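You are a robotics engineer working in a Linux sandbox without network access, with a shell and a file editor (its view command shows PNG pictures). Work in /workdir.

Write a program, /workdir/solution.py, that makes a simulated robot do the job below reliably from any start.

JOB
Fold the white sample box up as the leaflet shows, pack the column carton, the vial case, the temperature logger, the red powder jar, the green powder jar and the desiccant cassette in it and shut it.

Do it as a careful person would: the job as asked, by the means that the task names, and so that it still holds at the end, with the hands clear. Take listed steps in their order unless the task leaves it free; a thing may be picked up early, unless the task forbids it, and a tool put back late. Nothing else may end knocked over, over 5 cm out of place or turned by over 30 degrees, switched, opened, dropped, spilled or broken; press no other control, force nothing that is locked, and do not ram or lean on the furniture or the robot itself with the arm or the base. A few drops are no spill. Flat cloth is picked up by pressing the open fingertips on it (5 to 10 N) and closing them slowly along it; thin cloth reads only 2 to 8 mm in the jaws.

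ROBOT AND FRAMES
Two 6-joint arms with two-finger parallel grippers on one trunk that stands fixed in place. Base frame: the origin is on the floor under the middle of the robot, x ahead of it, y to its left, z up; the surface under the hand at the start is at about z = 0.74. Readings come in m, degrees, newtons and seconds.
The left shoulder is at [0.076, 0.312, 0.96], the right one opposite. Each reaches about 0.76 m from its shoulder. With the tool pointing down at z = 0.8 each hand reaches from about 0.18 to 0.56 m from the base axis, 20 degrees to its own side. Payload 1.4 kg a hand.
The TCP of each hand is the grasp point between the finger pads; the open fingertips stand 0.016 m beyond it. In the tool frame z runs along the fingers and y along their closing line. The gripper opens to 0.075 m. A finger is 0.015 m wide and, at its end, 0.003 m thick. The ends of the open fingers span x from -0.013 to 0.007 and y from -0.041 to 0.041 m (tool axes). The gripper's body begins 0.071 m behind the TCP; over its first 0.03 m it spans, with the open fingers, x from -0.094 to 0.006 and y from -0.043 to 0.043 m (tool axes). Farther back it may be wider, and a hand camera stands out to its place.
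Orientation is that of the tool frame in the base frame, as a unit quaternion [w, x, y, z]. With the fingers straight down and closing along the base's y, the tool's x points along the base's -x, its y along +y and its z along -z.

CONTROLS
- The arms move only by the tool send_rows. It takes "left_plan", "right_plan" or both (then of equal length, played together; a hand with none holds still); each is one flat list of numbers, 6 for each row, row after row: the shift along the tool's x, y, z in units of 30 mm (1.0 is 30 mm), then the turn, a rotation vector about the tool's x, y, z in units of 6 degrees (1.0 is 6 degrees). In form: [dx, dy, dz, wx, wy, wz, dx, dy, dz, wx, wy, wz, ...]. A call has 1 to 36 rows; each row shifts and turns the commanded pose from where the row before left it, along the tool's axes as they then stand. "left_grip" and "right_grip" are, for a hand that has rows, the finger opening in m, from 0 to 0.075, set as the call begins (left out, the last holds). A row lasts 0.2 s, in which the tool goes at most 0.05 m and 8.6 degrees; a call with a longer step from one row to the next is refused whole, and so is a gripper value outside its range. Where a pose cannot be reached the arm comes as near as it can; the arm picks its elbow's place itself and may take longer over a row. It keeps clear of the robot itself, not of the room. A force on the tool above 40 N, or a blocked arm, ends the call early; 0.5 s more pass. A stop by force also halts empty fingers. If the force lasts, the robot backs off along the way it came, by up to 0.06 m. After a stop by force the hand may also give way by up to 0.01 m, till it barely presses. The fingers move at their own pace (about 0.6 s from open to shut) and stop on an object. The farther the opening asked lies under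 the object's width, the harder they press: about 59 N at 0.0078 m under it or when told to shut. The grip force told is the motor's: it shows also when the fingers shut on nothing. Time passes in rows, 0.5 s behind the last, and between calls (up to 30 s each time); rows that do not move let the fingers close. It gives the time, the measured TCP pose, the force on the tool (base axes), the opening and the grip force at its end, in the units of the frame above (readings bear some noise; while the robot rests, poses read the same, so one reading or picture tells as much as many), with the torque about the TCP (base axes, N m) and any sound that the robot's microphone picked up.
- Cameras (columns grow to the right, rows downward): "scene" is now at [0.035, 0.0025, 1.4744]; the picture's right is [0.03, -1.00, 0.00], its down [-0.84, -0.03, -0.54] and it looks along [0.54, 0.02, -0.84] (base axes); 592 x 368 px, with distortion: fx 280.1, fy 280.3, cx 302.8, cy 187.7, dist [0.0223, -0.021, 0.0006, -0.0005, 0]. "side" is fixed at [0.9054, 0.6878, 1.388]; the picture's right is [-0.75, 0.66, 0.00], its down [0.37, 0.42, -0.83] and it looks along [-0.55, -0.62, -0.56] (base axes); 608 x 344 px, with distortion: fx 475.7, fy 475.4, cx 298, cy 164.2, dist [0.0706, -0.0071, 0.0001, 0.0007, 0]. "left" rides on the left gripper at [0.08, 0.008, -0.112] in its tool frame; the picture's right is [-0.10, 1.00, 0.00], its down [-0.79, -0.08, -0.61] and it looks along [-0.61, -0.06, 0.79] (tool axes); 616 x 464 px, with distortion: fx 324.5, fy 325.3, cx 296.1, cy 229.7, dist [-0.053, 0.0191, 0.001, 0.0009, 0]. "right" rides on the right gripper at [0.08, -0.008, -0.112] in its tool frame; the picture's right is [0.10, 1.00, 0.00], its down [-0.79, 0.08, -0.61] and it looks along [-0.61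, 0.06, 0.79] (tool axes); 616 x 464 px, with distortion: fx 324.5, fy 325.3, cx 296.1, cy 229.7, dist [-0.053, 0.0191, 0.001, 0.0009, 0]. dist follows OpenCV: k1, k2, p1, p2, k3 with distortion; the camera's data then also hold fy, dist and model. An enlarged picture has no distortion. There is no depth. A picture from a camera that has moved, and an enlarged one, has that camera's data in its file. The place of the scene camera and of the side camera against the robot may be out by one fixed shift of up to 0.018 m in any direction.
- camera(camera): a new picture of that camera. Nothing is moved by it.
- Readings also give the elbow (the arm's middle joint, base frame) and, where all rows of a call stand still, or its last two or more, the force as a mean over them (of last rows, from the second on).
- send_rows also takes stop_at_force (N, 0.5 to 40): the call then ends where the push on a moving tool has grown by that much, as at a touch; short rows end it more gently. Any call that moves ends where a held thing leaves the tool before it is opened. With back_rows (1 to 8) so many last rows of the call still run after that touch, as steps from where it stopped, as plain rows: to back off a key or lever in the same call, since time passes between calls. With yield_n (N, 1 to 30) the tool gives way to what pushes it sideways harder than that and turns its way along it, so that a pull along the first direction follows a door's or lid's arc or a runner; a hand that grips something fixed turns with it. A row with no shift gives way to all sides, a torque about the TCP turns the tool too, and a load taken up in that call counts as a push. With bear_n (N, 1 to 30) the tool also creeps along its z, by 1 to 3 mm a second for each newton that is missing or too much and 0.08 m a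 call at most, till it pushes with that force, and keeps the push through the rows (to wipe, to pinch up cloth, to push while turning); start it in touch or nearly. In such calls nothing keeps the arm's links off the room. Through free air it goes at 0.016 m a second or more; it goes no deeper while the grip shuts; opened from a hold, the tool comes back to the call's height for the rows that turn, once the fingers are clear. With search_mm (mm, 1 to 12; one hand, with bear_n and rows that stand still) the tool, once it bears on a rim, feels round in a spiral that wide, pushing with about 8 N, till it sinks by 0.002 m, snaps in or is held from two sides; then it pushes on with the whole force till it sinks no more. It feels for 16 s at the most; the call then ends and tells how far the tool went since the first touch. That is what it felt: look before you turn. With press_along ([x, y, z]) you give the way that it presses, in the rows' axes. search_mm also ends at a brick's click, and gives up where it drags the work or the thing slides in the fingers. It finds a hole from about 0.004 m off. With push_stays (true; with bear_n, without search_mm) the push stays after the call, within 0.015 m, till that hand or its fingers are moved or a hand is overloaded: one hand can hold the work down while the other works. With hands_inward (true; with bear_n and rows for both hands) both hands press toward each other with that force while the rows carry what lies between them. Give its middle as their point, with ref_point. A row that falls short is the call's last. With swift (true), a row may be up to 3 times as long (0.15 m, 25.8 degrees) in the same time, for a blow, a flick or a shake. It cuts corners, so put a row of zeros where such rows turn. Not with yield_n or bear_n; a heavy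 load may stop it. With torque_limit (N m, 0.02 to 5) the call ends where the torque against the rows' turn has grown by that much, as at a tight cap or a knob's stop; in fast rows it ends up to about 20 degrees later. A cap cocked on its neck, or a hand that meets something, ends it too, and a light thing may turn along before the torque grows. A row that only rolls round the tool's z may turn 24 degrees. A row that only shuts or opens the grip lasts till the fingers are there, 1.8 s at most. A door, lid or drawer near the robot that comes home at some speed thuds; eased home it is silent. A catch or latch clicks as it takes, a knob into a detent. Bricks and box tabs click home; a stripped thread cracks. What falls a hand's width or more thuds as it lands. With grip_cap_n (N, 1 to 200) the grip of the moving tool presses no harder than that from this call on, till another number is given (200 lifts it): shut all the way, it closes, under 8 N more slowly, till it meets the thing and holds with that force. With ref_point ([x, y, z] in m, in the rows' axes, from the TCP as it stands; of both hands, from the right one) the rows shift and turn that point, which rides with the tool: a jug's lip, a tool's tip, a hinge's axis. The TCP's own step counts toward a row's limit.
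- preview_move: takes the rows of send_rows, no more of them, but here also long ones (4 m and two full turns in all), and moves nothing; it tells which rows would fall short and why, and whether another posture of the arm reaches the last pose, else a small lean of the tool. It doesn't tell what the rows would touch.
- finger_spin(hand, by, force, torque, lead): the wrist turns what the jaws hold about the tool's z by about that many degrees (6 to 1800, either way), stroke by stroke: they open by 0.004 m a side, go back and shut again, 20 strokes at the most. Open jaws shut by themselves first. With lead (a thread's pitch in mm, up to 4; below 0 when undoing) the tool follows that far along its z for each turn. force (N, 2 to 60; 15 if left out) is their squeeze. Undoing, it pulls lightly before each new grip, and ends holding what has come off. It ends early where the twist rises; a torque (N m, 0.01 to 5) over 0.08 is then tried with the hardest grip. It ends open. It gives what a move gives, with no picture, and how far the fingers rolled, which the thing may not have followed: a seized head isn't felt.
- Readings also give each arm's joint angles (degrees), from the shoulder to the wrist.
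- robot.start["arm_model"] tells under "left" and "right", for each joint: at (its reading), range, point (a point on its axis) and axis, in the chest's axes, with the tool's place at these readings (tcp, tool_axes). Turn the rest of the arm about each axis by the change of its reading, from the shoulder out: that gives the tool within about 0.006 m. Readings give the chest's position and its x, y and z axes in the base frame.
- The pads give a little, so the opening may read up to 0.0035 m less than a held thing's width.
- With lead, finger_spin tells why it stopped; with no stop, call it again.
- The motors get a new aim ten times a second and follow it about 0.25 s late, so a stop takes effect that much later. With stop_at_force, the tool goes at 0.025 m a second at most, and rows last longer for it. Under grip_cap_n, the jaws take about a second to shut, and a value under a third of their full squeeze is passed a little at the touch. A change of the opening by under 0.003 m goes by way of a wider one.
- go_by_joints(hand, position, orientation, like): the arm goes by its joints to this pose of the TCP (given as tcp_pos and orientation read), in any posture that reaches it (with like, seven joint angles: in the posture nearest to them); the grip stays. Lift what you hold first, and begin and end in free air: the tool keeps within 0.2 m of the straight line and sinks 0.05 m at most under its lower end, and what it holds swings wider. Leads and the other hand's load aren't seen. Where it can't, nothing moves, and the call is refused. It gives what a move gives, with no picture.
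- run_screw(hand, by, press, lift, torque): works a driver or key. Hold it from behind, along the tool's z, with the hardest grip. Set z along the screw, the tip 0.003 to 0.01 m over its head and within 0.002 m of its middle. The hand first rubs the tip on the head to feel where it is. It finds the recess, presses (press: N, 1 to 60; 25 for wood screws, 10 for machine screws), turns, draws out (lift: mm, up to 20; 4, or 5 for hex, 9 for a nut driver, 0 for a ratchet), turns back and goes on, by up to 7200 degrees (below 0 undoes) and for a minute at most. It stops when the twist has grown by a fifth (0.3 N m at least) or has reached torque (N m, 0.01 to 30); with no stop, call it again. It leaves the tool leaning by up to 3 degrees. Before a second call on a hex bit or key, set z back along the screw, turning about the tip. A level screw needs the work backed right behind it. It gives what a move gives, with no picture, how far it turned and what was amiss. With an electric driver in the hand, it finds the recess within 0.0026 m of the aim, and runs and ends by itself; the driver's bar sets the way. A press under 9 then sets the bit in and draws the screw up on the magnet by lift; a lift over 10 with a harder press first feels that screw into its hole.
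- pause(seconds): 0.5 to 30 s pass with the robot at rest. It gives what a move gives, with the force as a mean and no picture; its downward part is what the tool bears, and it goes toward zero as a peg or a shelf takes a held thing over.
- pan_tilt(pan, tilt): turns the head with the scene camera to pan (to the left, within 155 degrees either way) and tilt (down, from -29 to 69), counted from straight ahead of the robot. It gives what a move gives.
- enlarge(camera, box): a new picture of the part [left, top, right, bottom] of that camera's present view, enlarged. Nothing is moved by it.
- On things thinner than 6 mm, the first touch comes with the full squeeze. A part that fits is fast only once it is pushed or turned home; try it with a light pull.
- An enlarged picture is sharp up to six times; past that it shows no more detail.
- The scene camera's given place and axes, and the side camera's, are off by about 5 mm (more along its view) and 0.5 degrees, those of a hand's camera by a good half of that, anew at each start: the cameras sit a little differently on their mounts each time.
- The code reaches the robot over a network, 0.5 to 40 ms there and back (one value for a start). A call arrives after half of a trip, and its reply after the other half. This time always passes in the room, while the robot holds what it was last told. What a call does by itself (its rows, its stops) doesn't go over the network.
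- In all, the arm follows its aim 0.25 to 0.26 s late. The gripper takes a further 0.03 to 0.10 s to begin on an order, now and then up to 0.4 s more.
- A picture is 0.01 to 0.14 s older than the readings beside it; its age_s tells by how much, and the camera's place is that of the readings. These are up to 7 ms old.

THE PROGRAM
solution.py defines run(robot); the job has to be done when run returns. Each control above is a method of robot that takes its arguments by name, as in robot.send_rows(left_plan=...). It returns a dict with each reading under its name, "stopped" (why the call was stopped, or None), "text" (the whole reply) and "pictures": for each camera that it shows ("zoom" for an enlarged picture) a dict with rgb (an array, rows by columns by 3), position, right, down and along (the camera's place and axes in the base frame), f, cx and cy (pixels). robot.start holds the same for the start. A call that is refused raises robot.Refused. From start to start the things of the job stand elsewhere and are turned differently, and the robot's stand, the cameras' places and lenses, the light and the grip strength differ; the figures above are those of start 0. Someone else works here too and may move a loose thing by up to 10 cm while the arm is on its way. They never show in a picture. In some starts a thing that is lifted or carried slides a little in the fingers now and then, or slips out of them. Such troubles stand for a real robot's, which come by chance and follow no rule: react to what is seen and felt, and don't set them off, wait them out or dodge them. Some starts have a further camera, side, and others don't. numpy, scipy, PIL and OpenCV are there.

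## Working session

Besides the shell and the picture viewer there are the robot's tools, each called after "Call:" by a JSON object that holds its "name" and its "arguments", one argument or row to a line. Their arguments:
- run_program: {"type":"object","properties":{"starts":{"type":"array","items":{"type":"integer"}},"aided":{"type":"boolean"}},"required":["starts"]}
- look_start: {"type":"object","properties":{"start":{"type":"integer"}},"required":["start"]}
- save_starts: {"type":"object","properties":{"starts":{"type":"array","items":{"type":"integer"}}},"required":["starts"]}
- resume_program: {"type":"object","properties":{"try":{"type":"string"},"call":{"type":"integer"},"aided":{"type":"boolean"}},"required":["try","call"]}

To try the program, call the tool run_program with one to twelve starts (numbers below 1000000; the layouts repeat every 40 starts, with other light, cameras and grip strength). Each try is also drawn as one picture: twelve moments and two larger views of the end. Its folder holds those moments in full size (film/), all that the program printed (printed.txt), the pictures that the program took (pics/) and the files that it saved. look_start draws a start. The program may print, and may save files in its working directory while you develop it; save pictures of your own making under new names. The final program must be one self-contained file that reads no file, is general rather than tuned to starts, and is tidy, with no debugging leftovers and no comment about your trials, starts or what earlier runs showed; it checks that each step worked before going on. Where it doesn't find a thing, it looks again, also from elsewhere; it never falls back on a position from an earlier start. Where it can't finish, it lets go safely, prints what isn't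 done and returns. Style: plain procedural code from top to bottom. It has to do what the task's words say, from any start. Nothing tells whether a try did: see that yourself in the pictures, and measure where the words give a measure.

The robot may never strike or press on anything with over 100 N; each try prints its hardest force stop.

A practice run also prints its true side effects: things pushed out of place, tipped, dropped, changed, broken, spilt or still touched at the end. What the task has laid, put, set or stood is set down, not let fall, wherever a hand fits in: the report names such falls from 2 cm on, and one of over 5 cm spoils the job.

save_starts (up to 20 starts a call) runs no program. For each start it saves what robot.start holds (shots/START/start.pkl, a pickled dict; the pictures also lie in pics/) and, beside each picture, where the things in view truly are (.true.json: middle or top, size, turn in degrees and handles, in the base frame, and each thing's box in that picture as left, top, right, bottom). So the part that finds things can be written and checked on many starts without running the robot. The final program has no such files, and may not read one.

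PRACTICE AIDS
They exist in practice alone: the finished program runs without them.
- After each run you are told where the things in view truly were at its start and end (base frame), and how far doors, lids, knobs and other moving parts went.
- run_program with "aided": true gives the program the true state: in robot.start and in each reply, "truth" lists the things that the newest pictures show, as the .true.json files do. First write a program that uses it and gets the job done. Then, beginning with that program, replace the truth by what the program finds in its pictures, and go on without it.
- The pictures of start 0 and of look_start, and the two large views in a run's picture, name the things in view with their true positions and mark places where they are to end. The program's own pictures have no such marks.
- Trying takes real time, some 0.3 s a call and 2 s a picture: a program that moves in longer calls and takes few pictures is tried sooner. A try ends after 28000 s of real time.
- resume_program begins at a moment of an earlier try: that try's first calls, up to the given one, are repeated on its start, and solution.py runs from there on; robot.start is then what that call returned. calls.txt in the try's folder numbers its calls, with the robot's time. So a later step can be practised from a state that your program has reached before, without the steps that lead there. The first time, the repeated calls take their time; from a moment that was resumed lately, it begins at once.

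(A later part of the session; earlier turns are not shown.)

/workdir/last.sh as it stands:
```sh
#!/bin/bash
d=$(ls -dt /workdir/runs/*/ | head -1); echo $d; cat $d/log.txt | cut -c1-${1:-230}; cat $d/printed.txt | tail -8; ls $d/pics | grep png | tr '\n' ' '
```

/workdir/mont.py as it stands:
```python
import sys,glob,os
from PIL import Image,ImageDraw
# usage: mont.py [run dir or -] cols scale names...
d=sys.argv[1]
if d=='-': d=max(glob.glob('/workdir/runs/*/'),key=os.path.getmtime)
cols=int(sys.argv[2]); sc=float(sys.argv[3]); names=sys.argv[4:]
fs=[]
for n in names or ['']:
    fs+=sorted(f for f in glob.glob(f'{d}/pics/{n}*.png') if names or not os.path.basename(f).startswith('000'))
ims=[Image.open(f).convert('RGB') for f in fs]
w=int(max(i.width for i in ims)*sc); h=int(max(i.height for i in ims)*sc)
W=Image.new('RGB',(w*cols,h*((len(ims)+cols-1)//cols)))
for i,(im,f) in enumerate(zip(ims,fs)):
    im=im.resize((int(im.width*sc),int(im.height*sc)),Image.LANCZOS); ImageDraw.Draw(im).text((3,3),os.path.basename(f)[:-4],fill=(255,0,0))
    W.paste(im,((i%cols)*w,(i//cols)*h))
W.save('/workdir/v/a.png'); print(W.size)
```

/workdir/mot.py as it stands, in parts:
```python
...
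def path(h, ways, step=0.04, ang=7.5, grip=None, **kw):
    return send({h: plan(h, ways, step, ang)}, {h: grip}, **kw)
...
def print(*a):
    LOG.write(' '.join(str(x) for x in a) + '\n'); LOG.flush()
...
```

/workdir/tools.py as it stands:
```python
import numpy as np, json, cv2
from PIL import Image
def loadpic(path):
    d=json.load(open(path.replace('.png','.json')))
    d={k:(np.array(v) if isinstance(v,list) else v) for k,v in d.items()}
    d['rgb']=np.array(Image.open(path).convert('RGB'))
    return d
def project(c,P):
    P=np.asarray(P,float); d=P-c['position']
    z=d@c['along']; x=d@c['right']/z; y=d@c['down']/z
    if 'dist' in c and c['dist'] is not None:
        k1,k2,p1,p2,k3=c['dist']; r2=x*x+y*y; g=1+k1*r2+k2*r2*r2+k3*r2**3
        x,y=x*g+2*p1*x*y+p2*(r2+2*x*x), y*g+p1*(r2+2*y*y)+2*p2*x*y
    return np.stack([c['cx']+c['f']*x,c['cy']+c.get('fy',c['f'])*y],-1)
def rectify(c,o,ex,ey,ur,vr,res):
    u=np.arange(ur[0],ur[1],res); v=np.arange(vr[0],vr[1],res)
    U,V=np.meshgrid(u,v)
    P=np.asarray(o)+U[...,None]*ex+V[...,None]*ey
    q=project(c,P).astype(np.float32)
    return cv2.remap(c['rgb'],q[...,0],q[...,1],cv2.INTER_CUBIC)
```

```bash
cd /workdir; ./last.sh; python3 mont.py - 3 0.8
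```

```text
/workdir/runs/006_start1/
  TEXT ["right hand out of reach, approached as far as the arm can: row 12 (row 12: the arm would meet the robot's body; short by 0.005 m and 2.0 degrees)"]
#4 hold l tip [24.4 58.9  0.2] lag [ 4.1 -1.1 12.2] [ 0.1 -0.9  0.6] F [-4.6  2.9  4. ] o 0.0 g 35.3 |  box [0.371, -0.174, 0.742] 164.0 tilt 0
  TEXT ["right hand out of reach, approached as far as the arm can: row 1 (row 1: the arm would meet the robot's body; short by 0.021 m and 0.0 degrees)"]
#5 above r tip [-126.3  -29.5   60.8] lag [-2.3  3.5 43.2] [ 0.4  0.8 -2.3] F [ 0.5  0.5 -0.2] o 75.1 g 0.0 |  box [0.371, -0.175, 0.741] 164.0 tilt 0
  TEXT ["right hand out of reach, approached as far as the arm can: row 1 (row 1: the arm would meet the robot's body; short by 0.006 m and 0.0 degrees)"]
#6 down r tip [-126.3  -29.5   60.8] lag [-2.3  3.5 55.2] [ 0.4  0.8 -2.3] F [-0.3  0.2  0. ] o 75.1 g 0.0 |  box [0.371, -0.175, 0.741] 164.0 tilt 0
#7 in r tip [-118.8  -33.2   60.9] lag [-4.8 -0.1 54.3] [ 0.   0.8 -2. ] F [ 0.   0.  -0.9] o 75.1 g 0.1 |  box [0.371, -0.175, 0.741] 164.0 tilt 0
#8 in r tip [-115.2  -34.1   61.7] lag [-5.2 -0.9 55. ] [-0.1  0.7 -2. ] F [-0.4 -0.7  0. ] o 75.1 g 0.1 |  box [0.371, -0.175, 0.741] 164.0 tilt 0
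#9 in r tip [-110.1  -33.7   62.4] lag [-4.2 -0.6 55.7] [ 0.2  0.5 -2. ] F [-1.1 -2.  -0.4] o 75.1 g 0.0 |  box [0.371, -0.175, 0.741] 164.0 tilt 0
#11 arc 3 r tip [-110.4  -34.3   63.9] lag [-4.5 -1.2 52.7] [-0.1  0.6 -2. ] F [-0.3 -0.4 -0.7] o 75.1 g 0.1 |  box [0.371, -0.175, 0.741] 164.0 tilt 0
#12 arc 6 r tip [-109.   -32.8   66.5] lag [-3.3  0.3 52.8] [ 0.1  0.5 -2.1] F [ 0.1 -0.8 -1.2] o 75.1 g 0.0 |  box [0.371, -0.175, 0.741] 164.0 tilt 0
#13 arc 10 r tip [-109.6  -32.7   69.7] lag [-4.2  0.4 52.6] [-0.1  0.6 -2. ] F [-0.6 -0.2 -1.3] o 75.1 g 0.1 |  box [0.371, -0.175, 0.741] 164.0 tilt 0
#14 arc 15 r tip [-108.6  -33.4   74. ] lag [-4.  -0.2 52.8] [-0.1  0.5 -2. ] F [-0.4  0.2 -0.7] o 75.1 g 0.1 |  box [0.371, -0.175, 0.741] 164.0 tilt 0
#15 arc 20 r tip [-107.1  -32.7   78.4] lag [-3.6  0.4 53.1] [ 0.1  0.5 -2. ] F [ 0.9  0.2 -0.5] o 75.1 g 0.1 |  box [0.371, -0.175, 0.741] 164.0 tilt 0
#16 arc 30 r tip [-103.6  -33.6   86.6] lag [-3.1 -0.5 53.7] [-0.1  0.5 -2. ] F [ 0.3 -0.3 -1. ] o 75.1 g 0.1 |  box [0.371, -0.175, 0.741] 164.0 tilt 0
#17 arc 45 r tip [-97.3 -33.4  96.5] lag [-3.2 -0.1 53.5] [-0.3  0.4 -2. ] F [-0.7  0.1 -0.3] o 75.1 g 0.1 |  box [0.371, -0.175, 0.741] 164.0 tilt 0
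#19 back r tip [-130.4  -28.2   95.7] lag [-1.4  4.8 56.1] [ 0.5  0.8 -1.9] F [1.8 1.  0.1] o 75.1 g 0.0 |  box [0.371, -0.175, 0.741] 164.0 tilt 0
#20 later r tip [-130.8  -29.    95.3] lag [-1.8  4.  55.7] [ 0.5  0.8 -1.8] F [ 0.5  1.  -0.3] o 75.1 g 0.0 |  box [0.371, -0.175, 0.741] 164.0 tilt 0
000_left.png 000_right.png 000_scene.png 000_side.png 012_right.png 021_right.png 025_zoom.png (1476, 371)
```

View /workdir/v/a.png

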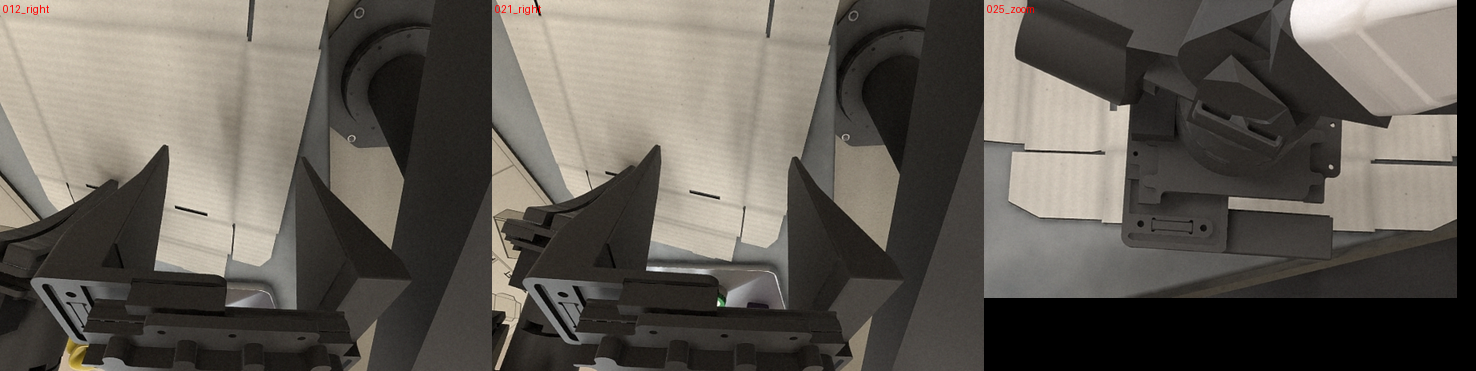

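```bash
cd /workdir; cat > a6.py <<'EOF'
from tools import *
import pickle,sys
ims=[]
for s in (0,2,9,13,12,15):
    c=loadpic(f'shots/{s}/pics/000_scene.png')
    res=0.002
    im=np.ascontiguousarray(rectify(c,[0,0,0.74],np.array([0,-1,0]),np.array([-1,0,0]),(-0.45,0.75),(-0.95,-0.05),res))
    for k in range(1,10):
        y=int((0.95-k*0.1)/res); cv2.line(im,(0,y),(600,y),(255,255,0),1); cv2.putText(im,'%.1f'%(k*.1),(2,y-2),0,0.4,(255,0,0))
    for k in range(-7,5):
        x=int((0.45-k*0.1)/res); cv2.line(im,(x,0),(x,450),(255,255,0),1); cv2.putText(im,'%.1f'%(k*.1),(x+2,12),0,0.4,(255,0,0))
    cv2.putText(im,str(s),(30,40),0,0.8,(0,0,255),2)
    ims.append(im)
Image.fromarray(np.vstack([np.hstack(ims[0:3]),np.hstack(ims[3:6])])).save('v/a.png')
EOF
python3 a6.py; python3 - <<'EOF'
import json,glob,os
for s in range(20):
    T={}
    for f in glob.glob(f'/workdir/shots/{s}/pics/*.true.json'):
        for t in json.load(open(f))['things']: T[t['name']]=t
    print(s,[(n,T[n]['centre'],T[n].get('size'),T[n].get('yaw')) for n in T if 'tray' in n or 'leaf' in n], os.path.exists(f'/workdir/shots/{s}/pics/000_side.png'))
EOF
```

```text
0 [] True
1 [('steel sample tray', [0.404, 0.154, 0.746], [0.22, 0.29, 0.012], -85.0)] True
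2 [('steel sample tray', [0.338, 0.103, 0.746], [0.22, 0.29, 0.012], -92.0)] True
3 [('steel sample tray', [0.426, 0.102, 0.746], [0.22, 0.29, 0.012], -85.0)] True
4 [('steel sample tray', [0.475, 0.162, 0.746], [0.22, 0.29, 0.012], -84.0)] True
5 [] True
6 [('steel sample tray', [0.481, 0.098, 0.746], [0.22, 0.29, 0.012], -89.0)] True
7 [('steel sample tray', [0.454, 0.161, 0.746], [0.22, 0.29, 0.012], -87.0)] True
8 [('steel sample tray', [0.425, 0.25, 0.746], [0.22, 0.29, 0.012], -85.0)] True
9 [('steel sample tray', [0.358, 0.106, 0.746], [0.22, 0.29, 0.012], -85.0)] True
10 [] True
11 [('steel sample tray', [0.328, 0.206, 0.746], [0.22, 0.29, 0.012], -97.0)] True
12 [('steel sample tray', [0.381, 0.262, 0.746], [0.22, 0.29, 0.012], -87.0)] True
13 [] True
14 [('steel sample tray', [0.451, 0.206, 0.746], [0.22, 0.29, 0.012], -93.0)] True
15 [] True
16 [('steel sample tray', [0.374, 0.169, 0.746], [0.22, 0.29, 0.012], -89.0)] True
17 [('steel sample tray', [0.437, 0.152, 0.746], [0.22, 0.29, 0.012], -96.0)] True
18 [('steel sample tray', [0.425, 0.198, 0.746], [0.22, 0.29, 0.012], -87.0)] True
19 [('steel sample tray', [0.419, 0.212, 0.746], [0.22, 0.29, 0.012], -90.0)] True
```

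View /workdir/v/a.png

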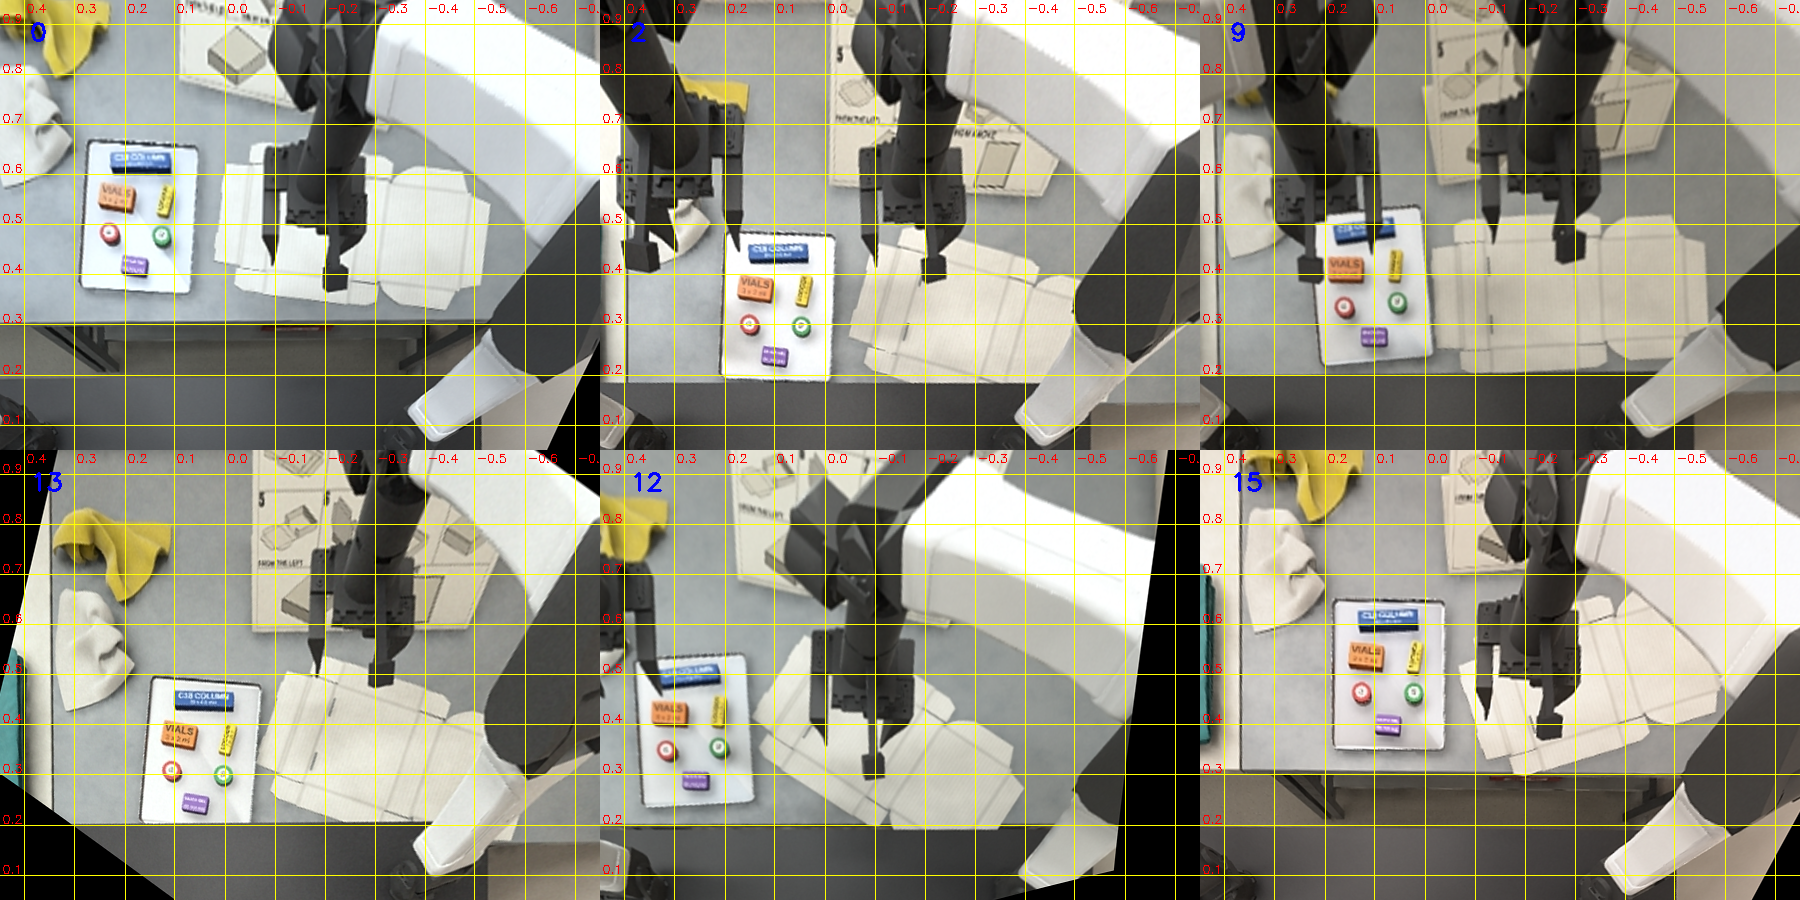

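```bash
cd /workdir
python3 - <<'EOF'
import pickle,numpy as np
np.set_printoptions(suppress=True,linewidth=220,precision=4)
for s in range(20):
    d=pickle.load(open(f'/workdir/shots/{s}/start.pkl','rb'))
    o=[]
    for h in ('right','left'):
        c=d['pictures'][h]; m=d['arm_model'][h]; R=np.array(m['tool_axes']).T; p=np.array(d[h+'_tcp_pos'])
        o+=[R.T@(c['position']-p)*1000,R.T@c['along'],c['f'],c['rgb'].shape[:2]]
    c=d['pictures']['scene']
    if s<4: print(s,*o)
    print(s,o[2],o[6],o[3],'scene',c['position'],c['f'],c['rgb'].shape,d['head pan, tilt'], d['right_tcp_pos'],d['left_tcp_pos'])
EOF
```

```text
0 [  80.338    -8.2133 -110.6663] [-0.6082  0.0583  0.7917] 324.5 (464, 616) [  80.8142    7.2624 -111.8313] [-0.6085 -0.0609  0.7913] 324.5 (464, 616)
0 324.5 324.5 (464, 616) scene [0.035  0.0025 1.4744] 280.1 (368, 592, 3) [1.8, 57.5] [0.3099, -0.1206, 0.9532] [0.2506, 0.4791, 0.9859]
1 [  79.9885   -7.9537 -110.9092] [-0.61    0.0605  0.7901] 324.5 (464, 616) [  80.1656    8.3312 -112.117 ] [-0.6099 -0.0588  0.7903] 324.5 (464, 616)
1 324.5 324.5 (464, 616) scene [ 0.0227 -0.0165  1.4652] 301.7 (368, 592, 3) [-13.5, 64.4] [0.2641, -0.0716, 0.9879] [0.3355, 0.2076, 0.9526]
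2 [  79.8716   -7.6055 -110.7076] [-0.6075  0.0606  0.792 ] 324.5 (464, 616) [  79.5952    8.5724 -111.9606] [-0.6075 -0.0586  0.7922] 324.5 (464, 616)
2 324.5 324.5 (464, 616) scene [ 0.0189 -0.0165  1.4623] 273.8 (368, 592, 3) [-14.2, 66.7] [0.3169, -0.1022, 0.9534] [0.2971, 0.1511, 1.0231]
3 [  80.1622   -7.995  -110.7365] [-0.609   0.061   0.7907] 324.5 (464, 616) [  80.6409    7.5517 -111.8978] [-0.6094 -0.0582  0.7908] 324.5 (464, 616)
3 324.5 324.5 (464, 616) scene [ 0.0269 -0.0188  1.469 ] 310.4 (368, 592, 3) [-14.5, 61.4] [0.3563, -0.1642, 0.9531] [0.3056, 0.1353, 0.9531]
4 324.5 324.5 (464, 616) scene [0.0343 0.0022 1.4737] 314.2 (368, 592, 3) [1.6, 58.0] [0.2645, -0.0651, 0.9866] [0.3545, 0.1768, 0.9534]
5 324.5 324.5 (464, 616) scene [0.0303 0.0057 1.47  ] 309.3 (368, 592, 3) [4.3, 60.6] [0.2562, -0.0919, 1.0055] [0.245, 0.4831, 0.9956]
6 324.5 324.5 (464, 616) scene [0.0339 0.0024 1.4732] 257.1 (368, 592, 3) [1.7, 58.3] [0.2615, -0.0733, 0.9777] [0.2851, 0.1721, 1.0108]
7 324.5 324.5 (464, 616) scene [ 0.0299 -0.0106  1.4702] 285.0 (368, 592, 3) [-7.9, 60.5] [0.309, -0.1241, 0.9536] [0.3649, 0.2488, 0.9526]
8 324.5 324.5 (464, 616) scene [0.0308 0.009  1.4708] 294.8 (368, 592, 3) [6.7, 60.0] [0.2701, -0.0268, 0.955] [0.2751, 0.2791, 0.9531]
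9 324.5 324.5 (464, 616) scene [ 0.0208 -0.0134  1.4633] 264.3 (368, 592, 3) [-11.4, 66.0] [0.3081, -0.1306, 0.9872] [0.3121, 0.115, 0.9533]
10 324.5 324.5 (464, 616) scene [ 0.0242 -0.0112  1.4655] 283.9 (368, 592, 3) [-9.1, 64.1] [0.2924, -0.1597, 1.0031] [0.2643, 0.4559, 0.9874]
11 324.5 324.5 (464, 616) scene [0.0213 0.02   1.4648] 272.0 (368, 592, 3) [16.5, 64.7] [0.2713, -0.0083, 0.954] [0.3213, 0.2296, 0.9521]
12 324.5 324.5 (464, 616) scene [0.0222 0.0178 1.465 ] 304.6 (368, 592, 3) [14.6, 64.5] [0.2697, -0.0298, 0.9536] [0.3215, 0.2726, 0.9816]
13 324.5 324.5 (464, 616) scene [ 0.0113 -0.0417  1.4653] 312.7 (368, 592, 3) [-36.0, 64.3] [0.353, -0.1754, 0.953] [0.2838, 0.4299, 1.0018]
14 324.5 324.5 (464, 616) scene [0.0305 0.0253 1.4739] 245.3 (368, 592, 3) [18.3, 57.9] [0.2721, -0.0295, 0.953] [0.2994, 0.2547, 0.9885]
15 324.5 324.5 (464, 616) scene [ 0.0314 -0.0045  1.4711] 296.8 (368, 592, 3) [-3.3, 59.9] [0.3069, -0.1297, 0.9536] [0.3378, 0.5092, 0.9535]
16 324.5 324.5 (464, 616) scene [ 0.0256 -0.0061  1.4662] 262.8 (368, 592, 3) [-4.8, 63.6] [0.317, -0.1022, 0.9532] [0.3381, 0.2023, 0.9533]
17 324.5 324.5 (464, 616) scene [ 0.0275 -0.0127  1.4684] 267.5 (368, 592, 3) [-9.8, 61.9] [0.259, -0.0842, 1.0138] [0.3542, 0.1791, 0.9531]
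18 324.5 324.5 (464, 616) scene [ 0.0332 -0.0143  1.4738] 276.1 (368, 592, 3) [-10.3, 57.9] [0.2669, -0.0545, 0.9909] [0.317, 0.2336, 0.9523]
19 324.5 324.5 (464, 616) scene [ 0.029  -0.0037  1.4688] 312.2 (368, 592, 3) [-2.9, 61.6] [0.3245, -0.0737, 0.9531] [0.3218, 0.2883, 0.9529]
```

```bash
cd /workdir; mkdir -p src; cat > src/a_core.py <<'EOF'
import cv2
import numpy as np
from scipy.ndimage import map_coordinates
from scipy.optimize import least_squares
from scipy.spatial.transform import Rotation

# ---------------------------------------------------------------- geometry
# Lengths are in mm and angles in degrees. A pose is a pair (position, rotation matrix).

X, Y, Z = np.eye(3)
DOWN = np.diag([-1.0, 1.0, -1.0])
TABLE = 740.0


def vec(*values):
    return np.array(values, float)


def norm(v):
    return float(np.linalg.norm(v))


def unit(v):
    return np.asarray(v, float) / np.linalg.norm(v)


def sin(deg):
    return np.sin(np.radians(deg))


def cos(deg):
    return np.cos(np.radians(deg))


def atan2(y, x):
    return np.degrees(np.arctan2(y, x))


def turn(rotvec):
    """Rotation matrix of a rotation vector in degrees."""
    return cv2.Rodrigues(np.radians(np.asarray(rotvec, float)))[0]


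def rotvec(R):
    return np.degrees(Rotation.from_matrix(R).as_rotvec())


def blend(a, b, t):
    return a[0] + (b[0] - a[0]) * t, a[1] @ turn(rotvec(a[1].T @ b[1]) * t)


# ---------------------------------------------------------------- arm model

HANDS = ('left', 'right')
MIRROR = {'left': -1, 'right': 1}
ARM_BASE = {'left': vec(60, 300, 960.1), 'right': vec(60, -300, 960.1)}
UPPER_ARM, FOREARM, FOREARM_BEND, WRIST = 264.0, 252.7, 13.75, 74.0
WRIST_TO_TCP = vec(44.5, 0, 166.4)
JOINT_RANGE = np.array([[-148, 173], [-88, 118], [2, 175], [-88, 88], [2, 178], [-118, 118]], float)
JOINT_GIVE = vec(0, 0.04, -0.04, 0.65, 0.35, 0)       # degrees per N m, not seen by the encoders
JOINT_LAG = vec(0.15, 0.6, 0.45, 0.2, 0.35, 0.28)     # degrees that friction keeps a joint short of its aim


def chain(hand, q):
    """The tool's pose, and a point and the axis of each joint."""
    s = MIRROR[hand]
    R1 = turn(Z * s * q[0])
    shoulder = ARM_BASE[hand] + R1 @ X * 20
    elbow = shoulder + R1 @ vec(sin(q[1]), 0, cos(q[1])) * UPPER_ARM
    slope = q[1] + q[2] - FOREARM_BEND
    knuckle = elbow + R1 @ vec(sin(slope), 0, cos(slope)) * FOREARM
    R4 = R1 @ turn(Y * (q[1] + q[2] + q[3]))
    wrist = knuckle + R4 @ Z * WRIST
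    R5 = R4 @ turn(X * s * (q[4] - 90))
    R = R5 @ turn(Z * s * q[5])
    points = np.array([ARM_BASE[hand], shoulder, elbow, knuckle, wrist, wrist])
    axes = np.array([s * Z, R1 @ Y, R1 @ Y, R1 @ Y, s * R4 @ X, s * R5 @ Z])
    return (wrist + R @ WRIST_TO_TCP, R), points, axes


def forward(hand, q):
    return chain(hand, q)[0]


def inverse(hand, pose):
    """Joint angles for a pose, and the margin left to the joints' ends and to the full stretch."""
    p, R = pose
    s = MIRROR[hand]
    w = p - R @ WRIST_TO_TCP - ARM_BASE[hand]
    swing = atan2(w[1], w[0])
    M = turn(-Z * swing) @ R
    pitch = atan2(M[0, 2], M[2, 2]) % 360
    side = -np.degrees(np.arcsin(np.clip(M[1, 2], -1, 1)))
    N = (turn(Y * pitch) @ turn(X * side)).T @ M
    out = np.hypot(w[0], w[1]) - 20 - WRIST * sin(pitch)
    up = w[2] - WRIST * cos(pitch)
    span = np.hypot(out, up)
    bend = np.degrees(np.arccos(np.clip((span ** 2 - UPPER_ARM ** 2 - FOREARM ** 2) / (2 * UPPER_ARM * FOREARM), -1, 1)))
    q2 = atan2(out, up) - atan2(FOREARM * sin(bend), UPPER_ARM + FOREARM * cos(bend))
    q3 = bend + FOREARM_BEND
    q = vec(s * swing, q2, q3, pitch - q2 - q3, 90 + s * side, s * atan2(N[1, 0], N[0, 0]))
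    return q, min(np.min(q - JOINT_RANGE[:, 0]), np.min(JOINT_RANGE[:, 1] - q), UPPER_ARM + FOREARM - span)


def sag(hand, q):
    """How far the arm's own weight bends each joint beyond its reading."""
    (p, R), points, axes = chain(hand, q)
    masses = vec(0, 1.25, 0.85, 0.46, 0.35, 0.75)
    middles = np.vstack([(points[:4] + points[1:5]) / 2, points[4], points[4] + R @ vec(5, 0, 80)])
    torque = [np.cross(masses[j:] @ (middles[j:] - points[j]), -0.00981 * Z) @ axes[j] for j in range(6)]
    return JOINT_GIVE * torque
EOF
cat > src/b_move.py <<'EOF'


# ---------------------------------------------------------------- moving

class Trouble(Exception):
    """A step can't be done."""


state = {}      # what the program knows of the robot and of the box


def reading(hand):
    reply = state['reply']
    w, x, y, z = reply[hand + '_orientation']
    return np.array(reply[hand + '_tcp_pos']) * 1000, Rotation.from_quat([x, y, z, w]).as_matrix()


def to_true(hand, pose, offsets=None):
    q = inverse(hand, pose)[0]
    return forward(hand, q + (state['offsets'][hand] if offsets is None else offsets) + sag(hand, q))


def to_read(hand, pose):
    q = inverse(hand, pose)[0]
    return forward(hand, q - state['offsets'][hand] - sag(hand, q))


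def where(hand):
    """Where the tool truly is."""
    return to_true(hand, reading(hand))


def aim(hand):
    """Where the tool has been told to be."""
    return to_true(hand, state['command'][hand])


def opening(hand):
    return state['reply'][hand + '_opening'] * 1000


def force(hand):
    return np.array(state['reply'][hand + '_ft_force'])


def reachable(hand, poses, margin=3):
    return all(inverse(hand, pose)[1] > margin for pose in poses)


def send(plans, grips=None, **options):
    """Play lists of poses (as the motors read them), one list for each hand. False if the move was cut short."""
    count = max(len(plan) for plan in plans.values())
    for first in range(0, count, 36):
        args = {hand + '_grip': float(np.clip(width, 0, 75)) / 1000 for hand, width in (grips or {}).items() if width is not None}
        for hand, plan in plans.items():
            rows = []
            for i in range(first, min(first + 36, count)):
                (p0, R0), (p1, R1) = state['command'][hand], plan[min(i, len(plan) - 1)]
                rows += list(R0.T @ (p1 - p0) / 30) + list(rotvec(R0.T @ R1) / 6)
                state['command'][hand] = p1, R1
            args[hand + '_plan'] = [float(value) for value in rows]
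        reply = state['reply'] = state['robot'].send_rows(**args, **options)
        if reply['stopped'] or 'out of reach' in reply['text']:
            for hand in plans:
                state['command'][hand] = reading(hand)
                state['lost'][hand] = True
            return False
    return True


def plan(hand, poses, step=40, swivel=7.5):
    """Cut a way through true poses into rows of at most `step` mm and `swivel` degrees."""
    rows, last = [], aim(hand)
    for pose in poses:
        count = max(1, int(np.ceil(max(norm(pose[0] - last[0]) / step, norm(rotvec(last[1].T @ pose[1])) / swivel) - 1e-6)))
        rows += [to_read(hand, blend(last, pose, (i + 1) / count)) for i in range(count)]
        last = pose
    return rows


def move(hand, *poses, step=40, swivel=7.5, grip=None, rest=0, **options):
    rows = plan(hand, poses, step, swivel)
    return send({hand: rows + rows[-1:] * rest}, {hand: grip}, **options)


def shift(hand, by, **options):
    p, R = aim(hand)
    return move(hand, (p + by, R), **options)


def set_grip(hand, width, rows=3, **options):
    return send({hand: [state['command'][hand]] * rows}, {hand: width}, **options)


def regain(hand):
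    """After a move that was cut short, give the arm an absolute aim again."""
    if state['lost'][hand]:
        reply = state['reply']
        state['command'][hand] = reading(hand)
        try:
            state['reply'] = state['robot'].go_by_joints(hand=hand, position=reply[hand + '_tcp_pos'],
                                                         orientation=reply[hand + '_orientation'], like=reply[hand + '_joint angles'])
            state['lost'][hand] = False
        except state['robot'].Refused:
            pass


def by_joints(hand, pose):
    """Poses on the way to a pose, evenly spaced in the joints."""
    q0, q1 = inverse(hand, aim(hand))[0], inverse(hand, pose)[0]
    return [forward(hand, q0 + (q1 - q0) * t) for t in (0.25, 0.5, 0.75)] + [pose]


def swing(hand, pose, **options):
    regain(hand)
    return move(hand, *by_joints(hand, pose), **options)


def arrive(hand, *poses, step=40, swivel=7.5, grip=None, within=1.2, tries=3):
    """Move through free air and end exactly at the last pose, leading each joint by its friction."""
    rows = plan(hand, poses, step, swivel)
    goal = inverse(hand, rows[-1])[0]
    now = inverse(hand, reading(hand))[0]
    lead = np.zeros(6)
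    for row in rows:
        q = inverse(hand, row)[0]
        lead = np.where(np.abs(q - now) > 0.15, np.sign(q - now) * JOINT_LAG, lead)
        now = np.where(np.abs(q - now) > 0.15, q, now)
    if not send({hand: rows + [forward(hand, goal + lead)] * 2}, {hand: grip}):
        return False
    for _ in range(tries):
        p, R = where(hand)
        if norm(p - poses[-1][0]) < within and norm(rotvec(R.T @ poses[-1][1])) < within / 2:
            break
        miss = goal - inverse(hand, reading(hand))[0]
        lead = np.where(np.abs(miss) < 0.1, lead, np.where(miss * lead > 0, lead + miss * 0.8, np.sign(miss) * JOINT_LAG * 0.7))
        if not send({hand: [forward(hand, goal + lead)] * 2}):
            return False
    return True


def park_pose(hand):
    return vec(130, -540 * MIRROR[hand], 1000), turn(-Z * 60 * MIRROR[hand]) @ DOWN


def park(*hands):
    """Swing hands out of the scene camera's view."""
    for hand in hands:
        regain(hand)
    send({hand: plan(hand, by_joints(hand, park_pose(hand))) for hand in hands})


def begin(robot):
    start = robot.start
    state.update(robot=robot, reply=start, offsets={}, mount={}, mount_error={}, command={}, lost={})
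    for hand in HANDS:
        state['command'][hand] = p, _ = reading(hand)
        state['lost'][hand] = False
        state['offsets'][hand] = np.zeros(6)
        state['mount_error'][hand] = np.zeros(6)
        R = Rotation.from_matrix(np.array(start['arm_model'][hand]['tool_axes']).T).as_matrix()
        at, axes = given_pose(start['pictures'][hand])
        state['mount'][hand] = R.T @ (at - p), R.T @ axes
    state['scene_error'] = np.zeros(6)
EOF
cat > src/c_cam.py <<'EOF'


# ---------------------------------------------------------------- cameras
# A view is a dict with a picture, its lens and the camera's true pose (columns: right, down, along).

def given_pose(picture):
    axes = np.array([picture['right'], picture['down'], picture['along']], float).T
    return np.array(picture['position']) * 1000, Rotation.from_matrix(axes).as_matrix()


def compose(a, b):
    return a[0] + a[1] @ b[0], a[1] @ b[1]


def invert(a):
    return -a[1].T @ a[0], a[1].T


def nudged(pose, change):
    """A pose shifted and turned along its own axes."""
    return compose(pose, (change[:3], turn(change[3:])))


def difference(a, b):
    """The change that takes pose a to pose b."""
    p, R = compose(invert(a), b)
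    return np.concatenate([p, rotvec(R)])


def make_view(picture, pose):
    rgb = np.asarray(picture['rgb'])
    dist = picture.get('dist')
    return dict(rgb=rgb, gray=cv2.GaussianBlur(rgb.astype(np.float32).mean(2), (0, 0), 0.7), pose=pose,
                f=vec(picture['f'], picture.get('fy') or picture['f']), centre=vec(picture['cx'], picture['cy']),
                dist=np.zeros(5) if dist is None else np.asarray(dist, float))


def hand_camera_pose(hand, tool, error=None):
    return nudged(compose(tool, state['mount'][hand]), state['mount_error'][hand] if error is None else error)


def hand_view(hand):
    picture = state['robot'].camera(camera=hand)['pictures'][hand]
    read = compose(given_pose(picture), invert(state['mount'][hand]))
    view = make_view(picture, hand_camera_pose(hand, to_true(hand, read)))
    view.update(hand=hand, read=read)
    return view


def scene_view(points=None):
    """The scene camera's picture, enlarged round some points if they are given."""
    if points is None:
        picture = state['robot'].camera(camera='scene')['pictures']['scene']
        view = state['scene'] = make_view(picture, nudged(given_pose(picture), state['scene_error']))
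    else:
        height, width = state['scene']['gray'].shape
        pixels = project(state['scene'], points)
        low, high = pixels.min(0), pixels.max(0)
        half = np.minimum(max(high[0] - low[0], (high[1] - low[1]) * width / height) / 2 * vec(1, height / width), vec(width, height) / 2)
        middle = np.clip((low + high) / 2, half, vec(width, height) - half)
        box = [int(v) for v in np.concatenate([middle - half, middle + half])]
        picture = state['robot'].enlarge(camera='scene', box=box)['pictures']['zoom']
        view = make_view(picture, nudged(given_pose(picture), state['scene_error']))
    view['given'] = given_pose(picture)
    return view


def project(view, points, pose=None):
    at, axes = view['pose'] if pose is None else pose
    local = (np.asarray(points, float) - at) @ axes
    depth = np.maximum(local[..., 2], 10)
    x, y = np.clip(local[..., 0] / depth, -3, 3), np.clip(local[..., 1] / depth, -3, 3)
    k1, k2, p1, p2, k3 = view['dist']
    r2 = np.minimum(x * x + y * y, 2.5)
    gain = 1 + r2 * (k1 + r2 * (k2 + r2 * k3))
    bent = np.stack([x * gain + 2 * p1 * x * y + p2 * (r2 + 2 * x * x), y * gain + p1 * (r2 + 2 * y * y) + 2 * p2 * x * y], -1)
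    return view['centre'] + view['f'] * bent


def overhead(view, image, corner, shape, size, height):
    """An image of the view laid flat on the level plane at `height`: rows run along x, columns along y."""
    rows, columns = np.mgrid[:shape[0], :shape[1]]
    points = np.stack([corner[0] + rows * size, corner[1] + columns * size, np.full(shape, height)], -1)
    pixels = project(view, points).astype(np.float32)
    limit = vec(image.shape[1], image.shape[0]) - 2
    seen = np.all((pixels > 1) & (pixels < limit), -1) & ((points - view['pose'][0]) @ view['pose'][1][:, 2] > 30)
    return cv2.remap(image, pixels[..., 0], pixels[..., 1], cv2.INTER_LINEAR, borderMode=cv2.BORDER_REPLICATE), seen
EOF
cat > src/d_blank.py <<'EOF'


# ---------------------------------------------------------------- the flat blank
# Box frame: the origin is on the table under the middle of the bottom, +y points to the front wall.

CARD = 2.6
OUTLINE = [[(0, 186.7), (39, 186.7)], [(40, 189.7), (72, 189.7)], [(73, 186.7), (96.2, 186.7), (99.1, 141.4)],
           [(105, 142.2), (138.1, 142.2), (148.1, 122.1), (148.1, 85)], [(150, 84.6), (150, -84.6)],
           [(148.1, -85), (148.1, -121), (138, -140.9), (105, -140.9)],
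           [(109.2, -146.1), (125, -163.2), (137.4, -186.6), (137.4, -278.3), (98.1, -293.8)],
           [(92.1, -302.2), (80.8, -340.4), (0, -340.4)]]


def box_pose(place):
    """The box frame for a place (x, y, turn)."""
    return vec(place[0], place[1], TABLE), turn(Z * place[2])


def outline_points(step):
    """Points on the top edge of the flat blank, and the outward normals there."""
    points, normals = [], []
    for line in OUTLINE:
        for a, b in zip(np.array(line[:-1], float), np.array(line[1:], float)):
            along = unit(b - a)
            for s in np.arange(3, norm(b - a) - 2, step):
                for side in (1, -1):
                    x, y = a + along * s
                    points.append((side * x, y, CARD))
                    normals.append((-side * along[1], along[0], 0))
    return np.array(points), np.array(normals)


def match_blank(view, middle, spread, turns, size):
    """The place of the flat blank that best fits a picture's edges, and the share of its outline that was found."""
    points, normals = outline_points(size)
    pad = int(380 / size)
    count = np.ceil(np.asarray(spread) / size).astype(int)
    corner = np.asarray(middle[:2], float) - (count + pad) * size
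    flat, seen = overhead(view, view['gray'], corner, tuple(2 * (count + pad) + 1), size, TABLE + CARD)
    flat = cv2.GaussianBlur(np.log(np.maximum(flat, 70)), (0, 0), 1.2)
    slope = np.stack(np.gradient(flat), -1)
    slope *= (cv2.erode(seen.astype(np.uint8), np.ones((7, 7))) / (np.linalg.norm(slope, axis=-1) + 0.02))[..., None]
    best = (-1, None)
    for angle in turns:
        R = turn(Z * angle)
        score = np.zeros(2 * count + 1, np.float32)
        for (i, j), normal in zip(np.round(points @ R.T / size)[:, :2].astype(int) + pad, (normals @ R.T)[:, :2]):
            score -= slope[i:i + score.shape[0], j:j + score.shape[1]] @ normal
        peak = np.unravel_index(np.argmax(score), score.shape)
        if score[peak] > best[0]:
            best = score[peak], vec(*(corner + (np.array(peak) + pad) * size), angle)
    return best[1], best[0] / len(points)


def outline_edges(view, pose, points, normals, reach):
    """Where the picture steps from card to table near the projected outline."""
    pixels = project(view, points, pose)
    along = project(view, points + np.cross(normals, Z), pose) - pixels
    across = np.stack([along[:, 1], -along[:, 0]], 1) / (np.linalg.norm(along, axis=1)[:, None] + 1e-9)
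    across *= np.sign(np.sum(across * (project(view, points + normals, pose) - pixels), 1))[:, None]
    steps = np.arange(-reach - 3, reach + 3.01, 0.5)
    probes = pixels[:, None] + steps[None, :, None] * across[:, None]
    levels = map_coordinates(view['gray'], [probes[..., 1], probes[..., 0]], order=1, mode='nearest')
    drop = levels[:, :-2] - levels[:, 2:]
    drop[:, :6] = drop[:, -6:] = 0
    i, k = np.arange(len(points)), np.clip(np.argmax(drop, 1), 6, drop.shape[1] - 7)
    a, b, c = drop[i, k - 1], drop[i, k], drop[i, k + 1]
    offset = steps[k + 1] + 0.5 * np.clip(0.5 * (a - c) / np.minimum(a - 2 * b + c, -1e-6), -1, 1)
    inside, outside = levels[i, k - 4], levels[i, k + 7]
    found = np.all((pixels > 4) & (pixels < np.array(view['gray'].shape[::-1]) - 5), 1) & ((points - pose[0]) @ pose[1][:, 2] > 50)
    found &= (b > 0.04 * inside) & (outside > 0.4 * inside) & (inside > 110)
    return pixels + offset[:, None] * across, across, found


def sight_blank(view, place, reaches=(12, 8, 5, 3, 2)):
    """The camera's pose in the box frame from the blank's outline, its information matrix, and the count of fitting points."""
    points, normals = outline_points(4)
    first = compose(invert(box_pose(place)), view['pose'])
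    prior = np.diag(1 / vec(20, 20, 20, 4, 4, 4) ** 2)
    change = np.zeros(6)
    for reach in np.repeat(reaches, 2):
        edges, across, found = outline_edges(view, nudged(first, change), points, normals, reach)
        scale = max(reach / 4, 0.5)

        def miss(x):
            return np.sum((project(view, points[found], nudged(first, x)) - edges[found]) * across[found], 1)

        for _ in range(4):
            r = miss(change)
            J = np.stack([(miss(change + e * 0.01) - r) / 0.01 for e in np.eye(6)], 1)
            weight = 1 / (1 + (r / scale) ** 2) ** 2 / scale ** 2
            information = J.T @ (J * weight[:, None]) + prior
            change = change - np.linalg.solve(information, J.T @ (weight * r) + prior @ change)
    return nudged(first, change), information, int(np.sum(np.abs(r) < 1))


def find_blank():
    """Look for the blank with the scene camera."""
    for head in ((-12, 60), (-30, 55), (10, 55)):
        state['reply'] = state['robot'].pan_tilt(pan=head[0], tilt=head[1])
        place, share = match_blank(scene_view(), (430, -170), (220, 300), range(-60, 61, 3), 5)
        if share > 0.3:
            return place
    raise Trouble('the flat box was not found')


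def blank_corners(place):
    p, R = box_pose(place)
    return p + np.array([(x, y, 0) for x in (-170, 170) for y in (210, -360)]) @ R.T


def adjust(sightings, place):
    """Joint offsets, hand camera mounts and the blank's place that best explain sightings of the blank."""
    spread = np.concatenate([vec(1, 0.7, 0.7, 1, 1.7, 2), vec(2, 2, 4, 0.35, 0.35, 0.2)] * 2 + [vec(25, 25, 3)])
    joints = [inverse(hand, read)[0] for hand, read, _, _ in sightings]
    joints = [q + sag(sighting[0], q) for q, sighting in zip(joints, sightings)]
    roots = [np.linalg.cholesky(np.linalg.inv(np.linalg.inv(information) * 2 + np.diag(vec(0.5, 0.5, 0.5, 0.12, 0.12, 0.12) ** 2))).T
             for _, _, _, information in sightings]

    def misses(x):
        out = []
        for (hand, _, seen, _), q, root in zip(sightings, joints, roots):
            own = x[:12] if hand == 'left' else x[12:24]
            camera = hand_camera_pose(hand, forward(hand, q + own[:6]), own[6:])
            out.append(root @ difference(seen, compose(invert(box_pose(place + x[24:])), camera)))
        return np.concatenate(out + [x / spread])

    fit = least_squares(misses, np.zeros(27), loss='soft_l1', f_scale=2, x_scale=spread, xtol=1e-4, ftol=1e-4)
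    for hand, own in zip(HANDS, (fit.x[:12], fit.x[12:24])):
        state['offsets'][hand], state['mount_error'][hand] = own[:6], own[6:]
    return place + fit.x[24:], np.linalg.norm(fit.fun[:-27].reshape(-1, 6), axis=1)


def looking_pose(hand, target, R, distance):
    """The tool's pose, turned as R, whose camera sees the target above the fingertips."""
    return target - R @ unit(vec(-0.3, 0, 0.95)) * distance - R @ state['mount'][hand][0], R


def calibrate(place):
    """Sight the blank from several postures of each arm to learn the arms' and the cameras' true errors."""
    postures = {'right': [(0, -10, 80, 0, 10), (25, -20, 60, 20, 60), (30, 0, 0, 0, 40), (-25, -10, -60, 0, -170), (0, -35, 0, 70, -60),
                          (-5, 15, 20, -40, -120), (5, -15, -70, 20, -110)],
                'left': [(-30, -5, -85, 0, 20), (-50, -10, -100, 0, 0), (-20, -25, -30, 40, 90), (-45, 10, -20, -20, 80), (-35, -20, 10, 40, 70),
                         (-15, -10, -120, -10, 100)]}
    sightings = []
    for hand in ('right', 'left'):
        p, B = box_pose(place)
        for lean_x, lean_y, spin, x, y in postures[hand]:
            R = turn(X * lean_x) @ turn(Y * lean_y) @ turn(Z * spin) @ DOWN
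            target = p + B @ vec(x, y, 0)
            pose = looking_pose(hand, target, R, 290)
            pose[0][0] = max(pose[0][0], 290)
            pose[0][2] = max(pose[0][2], TABLE + 100)
            toward = unit((ARM_BASE[hand] - pose[0]) * vec(1, 1, 0))
            options = [(pose[0] + toward * back, R) for back in range(0, 121, 20)]
            pose = next((option for option in options if reachable(hand, [option], 6)), None)
            if pose is None or not swing(hand, pose, rest=2, grip=75):
                continue
            view = hand_view(hand)
            rough, share = match_blank(view, place, (36, 36), place[2] + np.arange(-8, 9, 2), 3)
            seen, information, count = sight_blank(view, rough)
            if count > 70:
                sightings.append((hand, view['read'], seen, information))
        park(hand)
    return sightings
EOF
cat > dev.py <<'EOF'


# ================================================================ DEV ONLY
import pickle as _pk, time as _tm, os as _os, glob as _gl
np.set_printoptions(suppress=True, linewidth=200, precision=1)
_LOG = open('log.txt', 'w')
def log(*a):
    _LOG.write(' '.join(str(x) for x in a) + '\n'); _LOG.flush()
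_SHORT = {'right side': 'nS', 'left side': 'fS', 'right front ear': 'nFE', 'left front ear': 'fFE', 'right back ear': 'nBE', 'left back ear': 'fBE', 'front wall': 'F', 'wall top': 'T', 'inner wall': 'I', 'back wall': 'B', 'lid': 'L', 'right lid wing': 'nW', 'left lid wing': 'fW', 'lid flap': 'LF'}
_DEV = dict(calls=0, truth=[], pics=0)
class _Proxy:
    def __init__(self, robot):
        self._r = robot; self.start = robot.start; self.Refused = robot.Refused
        _DEV['truth'] = robot.start.get('truth') or []
    def __getattr__(self, name):
        f = getattr(self._r, name)
        def g(**kw):
            try: r = f(**kw)
            except self.Refused as e:
                log('  REFUSED', name, e); raise
            finally: _DEV['calls'] += 1
            if r.get('truth'): _DEV['truth'] = r['truth']
            if name in ('send_rows', 'go_by_joints'):
                extra = [l for l in r['text'].split('\n') if not l.startswith(('t:', 'left_', 'right_', 'chest', 'head', 'left joints', 'right joints'))]
                if extra: log('  #%d TEXT' % _DEV['calls'], extra)
                if r['stopped']: log('  #%d STOP' % _DEV['calls'], r['stopped'])
            return r
        return g
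def true_place():
    for t in _DEV['truth']:
        if t['name'] == 'white sample box':
            return vec(t['centre'][0] * 1000, t['centre'][1] * 1000, (t['yaw']) % 360 - 180)
def true_angles():
    return {_SHORT[t['name'][17:]]: t['now'] for t in _DEV['truth'] if 'now' in t and t['name'][17:] in _SHORT}
def tinfo():
    out = ' '.join('%s=%.0f' % kv for kv in true_angles().items() if abs(kv[1]) > 0.6)
    for t in _DEV['truth']:
        if t['name'] == 'white sample box': out += ' box %s' % true_place() + (' tilt %s' % t['tilt'] if t['tilt'] else '')
    return out
def show(hand, tag='', local=(0, 0, 16)):
    c, B = box_pose(state['place']); p, R = where(hand); r = state['reply']; a = aim(hand)
    log('#%d' % _DEV['calls'], tag, hand[0], 'tip', B.T @ (p + R @ vec(*local) - c), 'lag', B.T @ (p - a[0]), B.T @ rotvec(R @ a[1].T), 'F', B.T @ force(hand), 'o %.1f g %.0f |' % (opening(hand), r[hand + '_grip_force']), tinfo())
def checkpoint(name):
    _pk.dump(({k: v for k, v in state.items() if k not in ('robot', 'reply')}, _DEV['calls']), open('ck_%s.pkl' % name, 'wb'))
    log('CHECKPOINT', name, 'call', _DEV['calls'], 't', state['reply']['t'], tinfo())
def restore(robot, run, name):
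    s, _DEV['calls'] = _pk.load(open('/workdir/runs/%s/ck_%s.pkl' % (run, name), 'rb'))
    state.update(s); state['robot'] = robot; state['reply'] = robot.start
def snap(cam, pt=(0, 0, 0), half=150):
    c, B = box_pose(state['place']); P = c + B @ vec(*pt)
    if cam in HANDS: return state['robot'].camera(camera=cam)
    pts = P + np.array([[x, y, z] for x in (-1, 1) for y in (-1, 1) for z in (-0.3, 0.3)]) * half
    if cam == 'scene': return scene_view(pts)
    v = state['side']; q = project(v, pts); H, W = v['gray'].shape
    lo, hi = q.min(0), q.max(0); hw = min(max(hi[0] - lo[0], (hi[1] - lo[1]) * W / H) / 2 * 0.8, W / 2); hh = hw * H / W
    m = np.clip((lo + hi) / 2, (hw, hh), (W - hw, H - hh))
    return state['robot'].enlarge(camera='side', box=[int(m[0] - hw), int(m[1] - hh), int(m[0] + hw), int(m[1] + hh)])
def at(pt, R, local=(0, 0, 16)):
    c, B = box_pose(state['place']); R = B @ R
    return c + B @ vec(*pt) - R @ vec(*local), R
EOF
cat > e5.py <<'EOF'
def run(robot):
    robot = _Proxy(robot); begin(robot)
    if 'side' in robot.start['pictures']:
        pic = robot.start['pictures']['side']; state['side'] = make_view(pic, given_pose(pic))
    t0 = _tm.process_time()
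    park('left', 'right')
    place = find_blank(); log('coarse', place, true_place(), _tm.process_time() - t0)
    sightings = calibrate(place); log(len(sightings), _tm.process_time() - t0)
    place, res = adjust(sightings, place); log('fine', place, true_place(), res, _tm.process_time() - t0)
    for h in HANDS: log(h, np.round(state['offsets'][h], 2).tolist(), state['mount_error'][h])
    view = scene_view(blank_corners(place))
    rough, share = match_blank(view, place, (36, 36), place[2] + np.arange(-8, 9, 2), 3)
    seen, info, count = sight_blank(view, rough)
    state['scene_error'] = difference(view['given'], compose(box_pose(place), seen)); log('scene', share, count, state['scene_error'])
    state['place'] = place
    scene_view()
    state['reply'] = robot.pause(seconds=0.5)
    checkpoint('cal')
EOF
cat > mk.sh <<'EOF'
#!/bin/bash
cd /workdir; cat src/*.py dev.py "$@" > solution.py; python3 -m py_compile solution.py
EOF
./mk.sh e5.py
```

```text
(no output)
```

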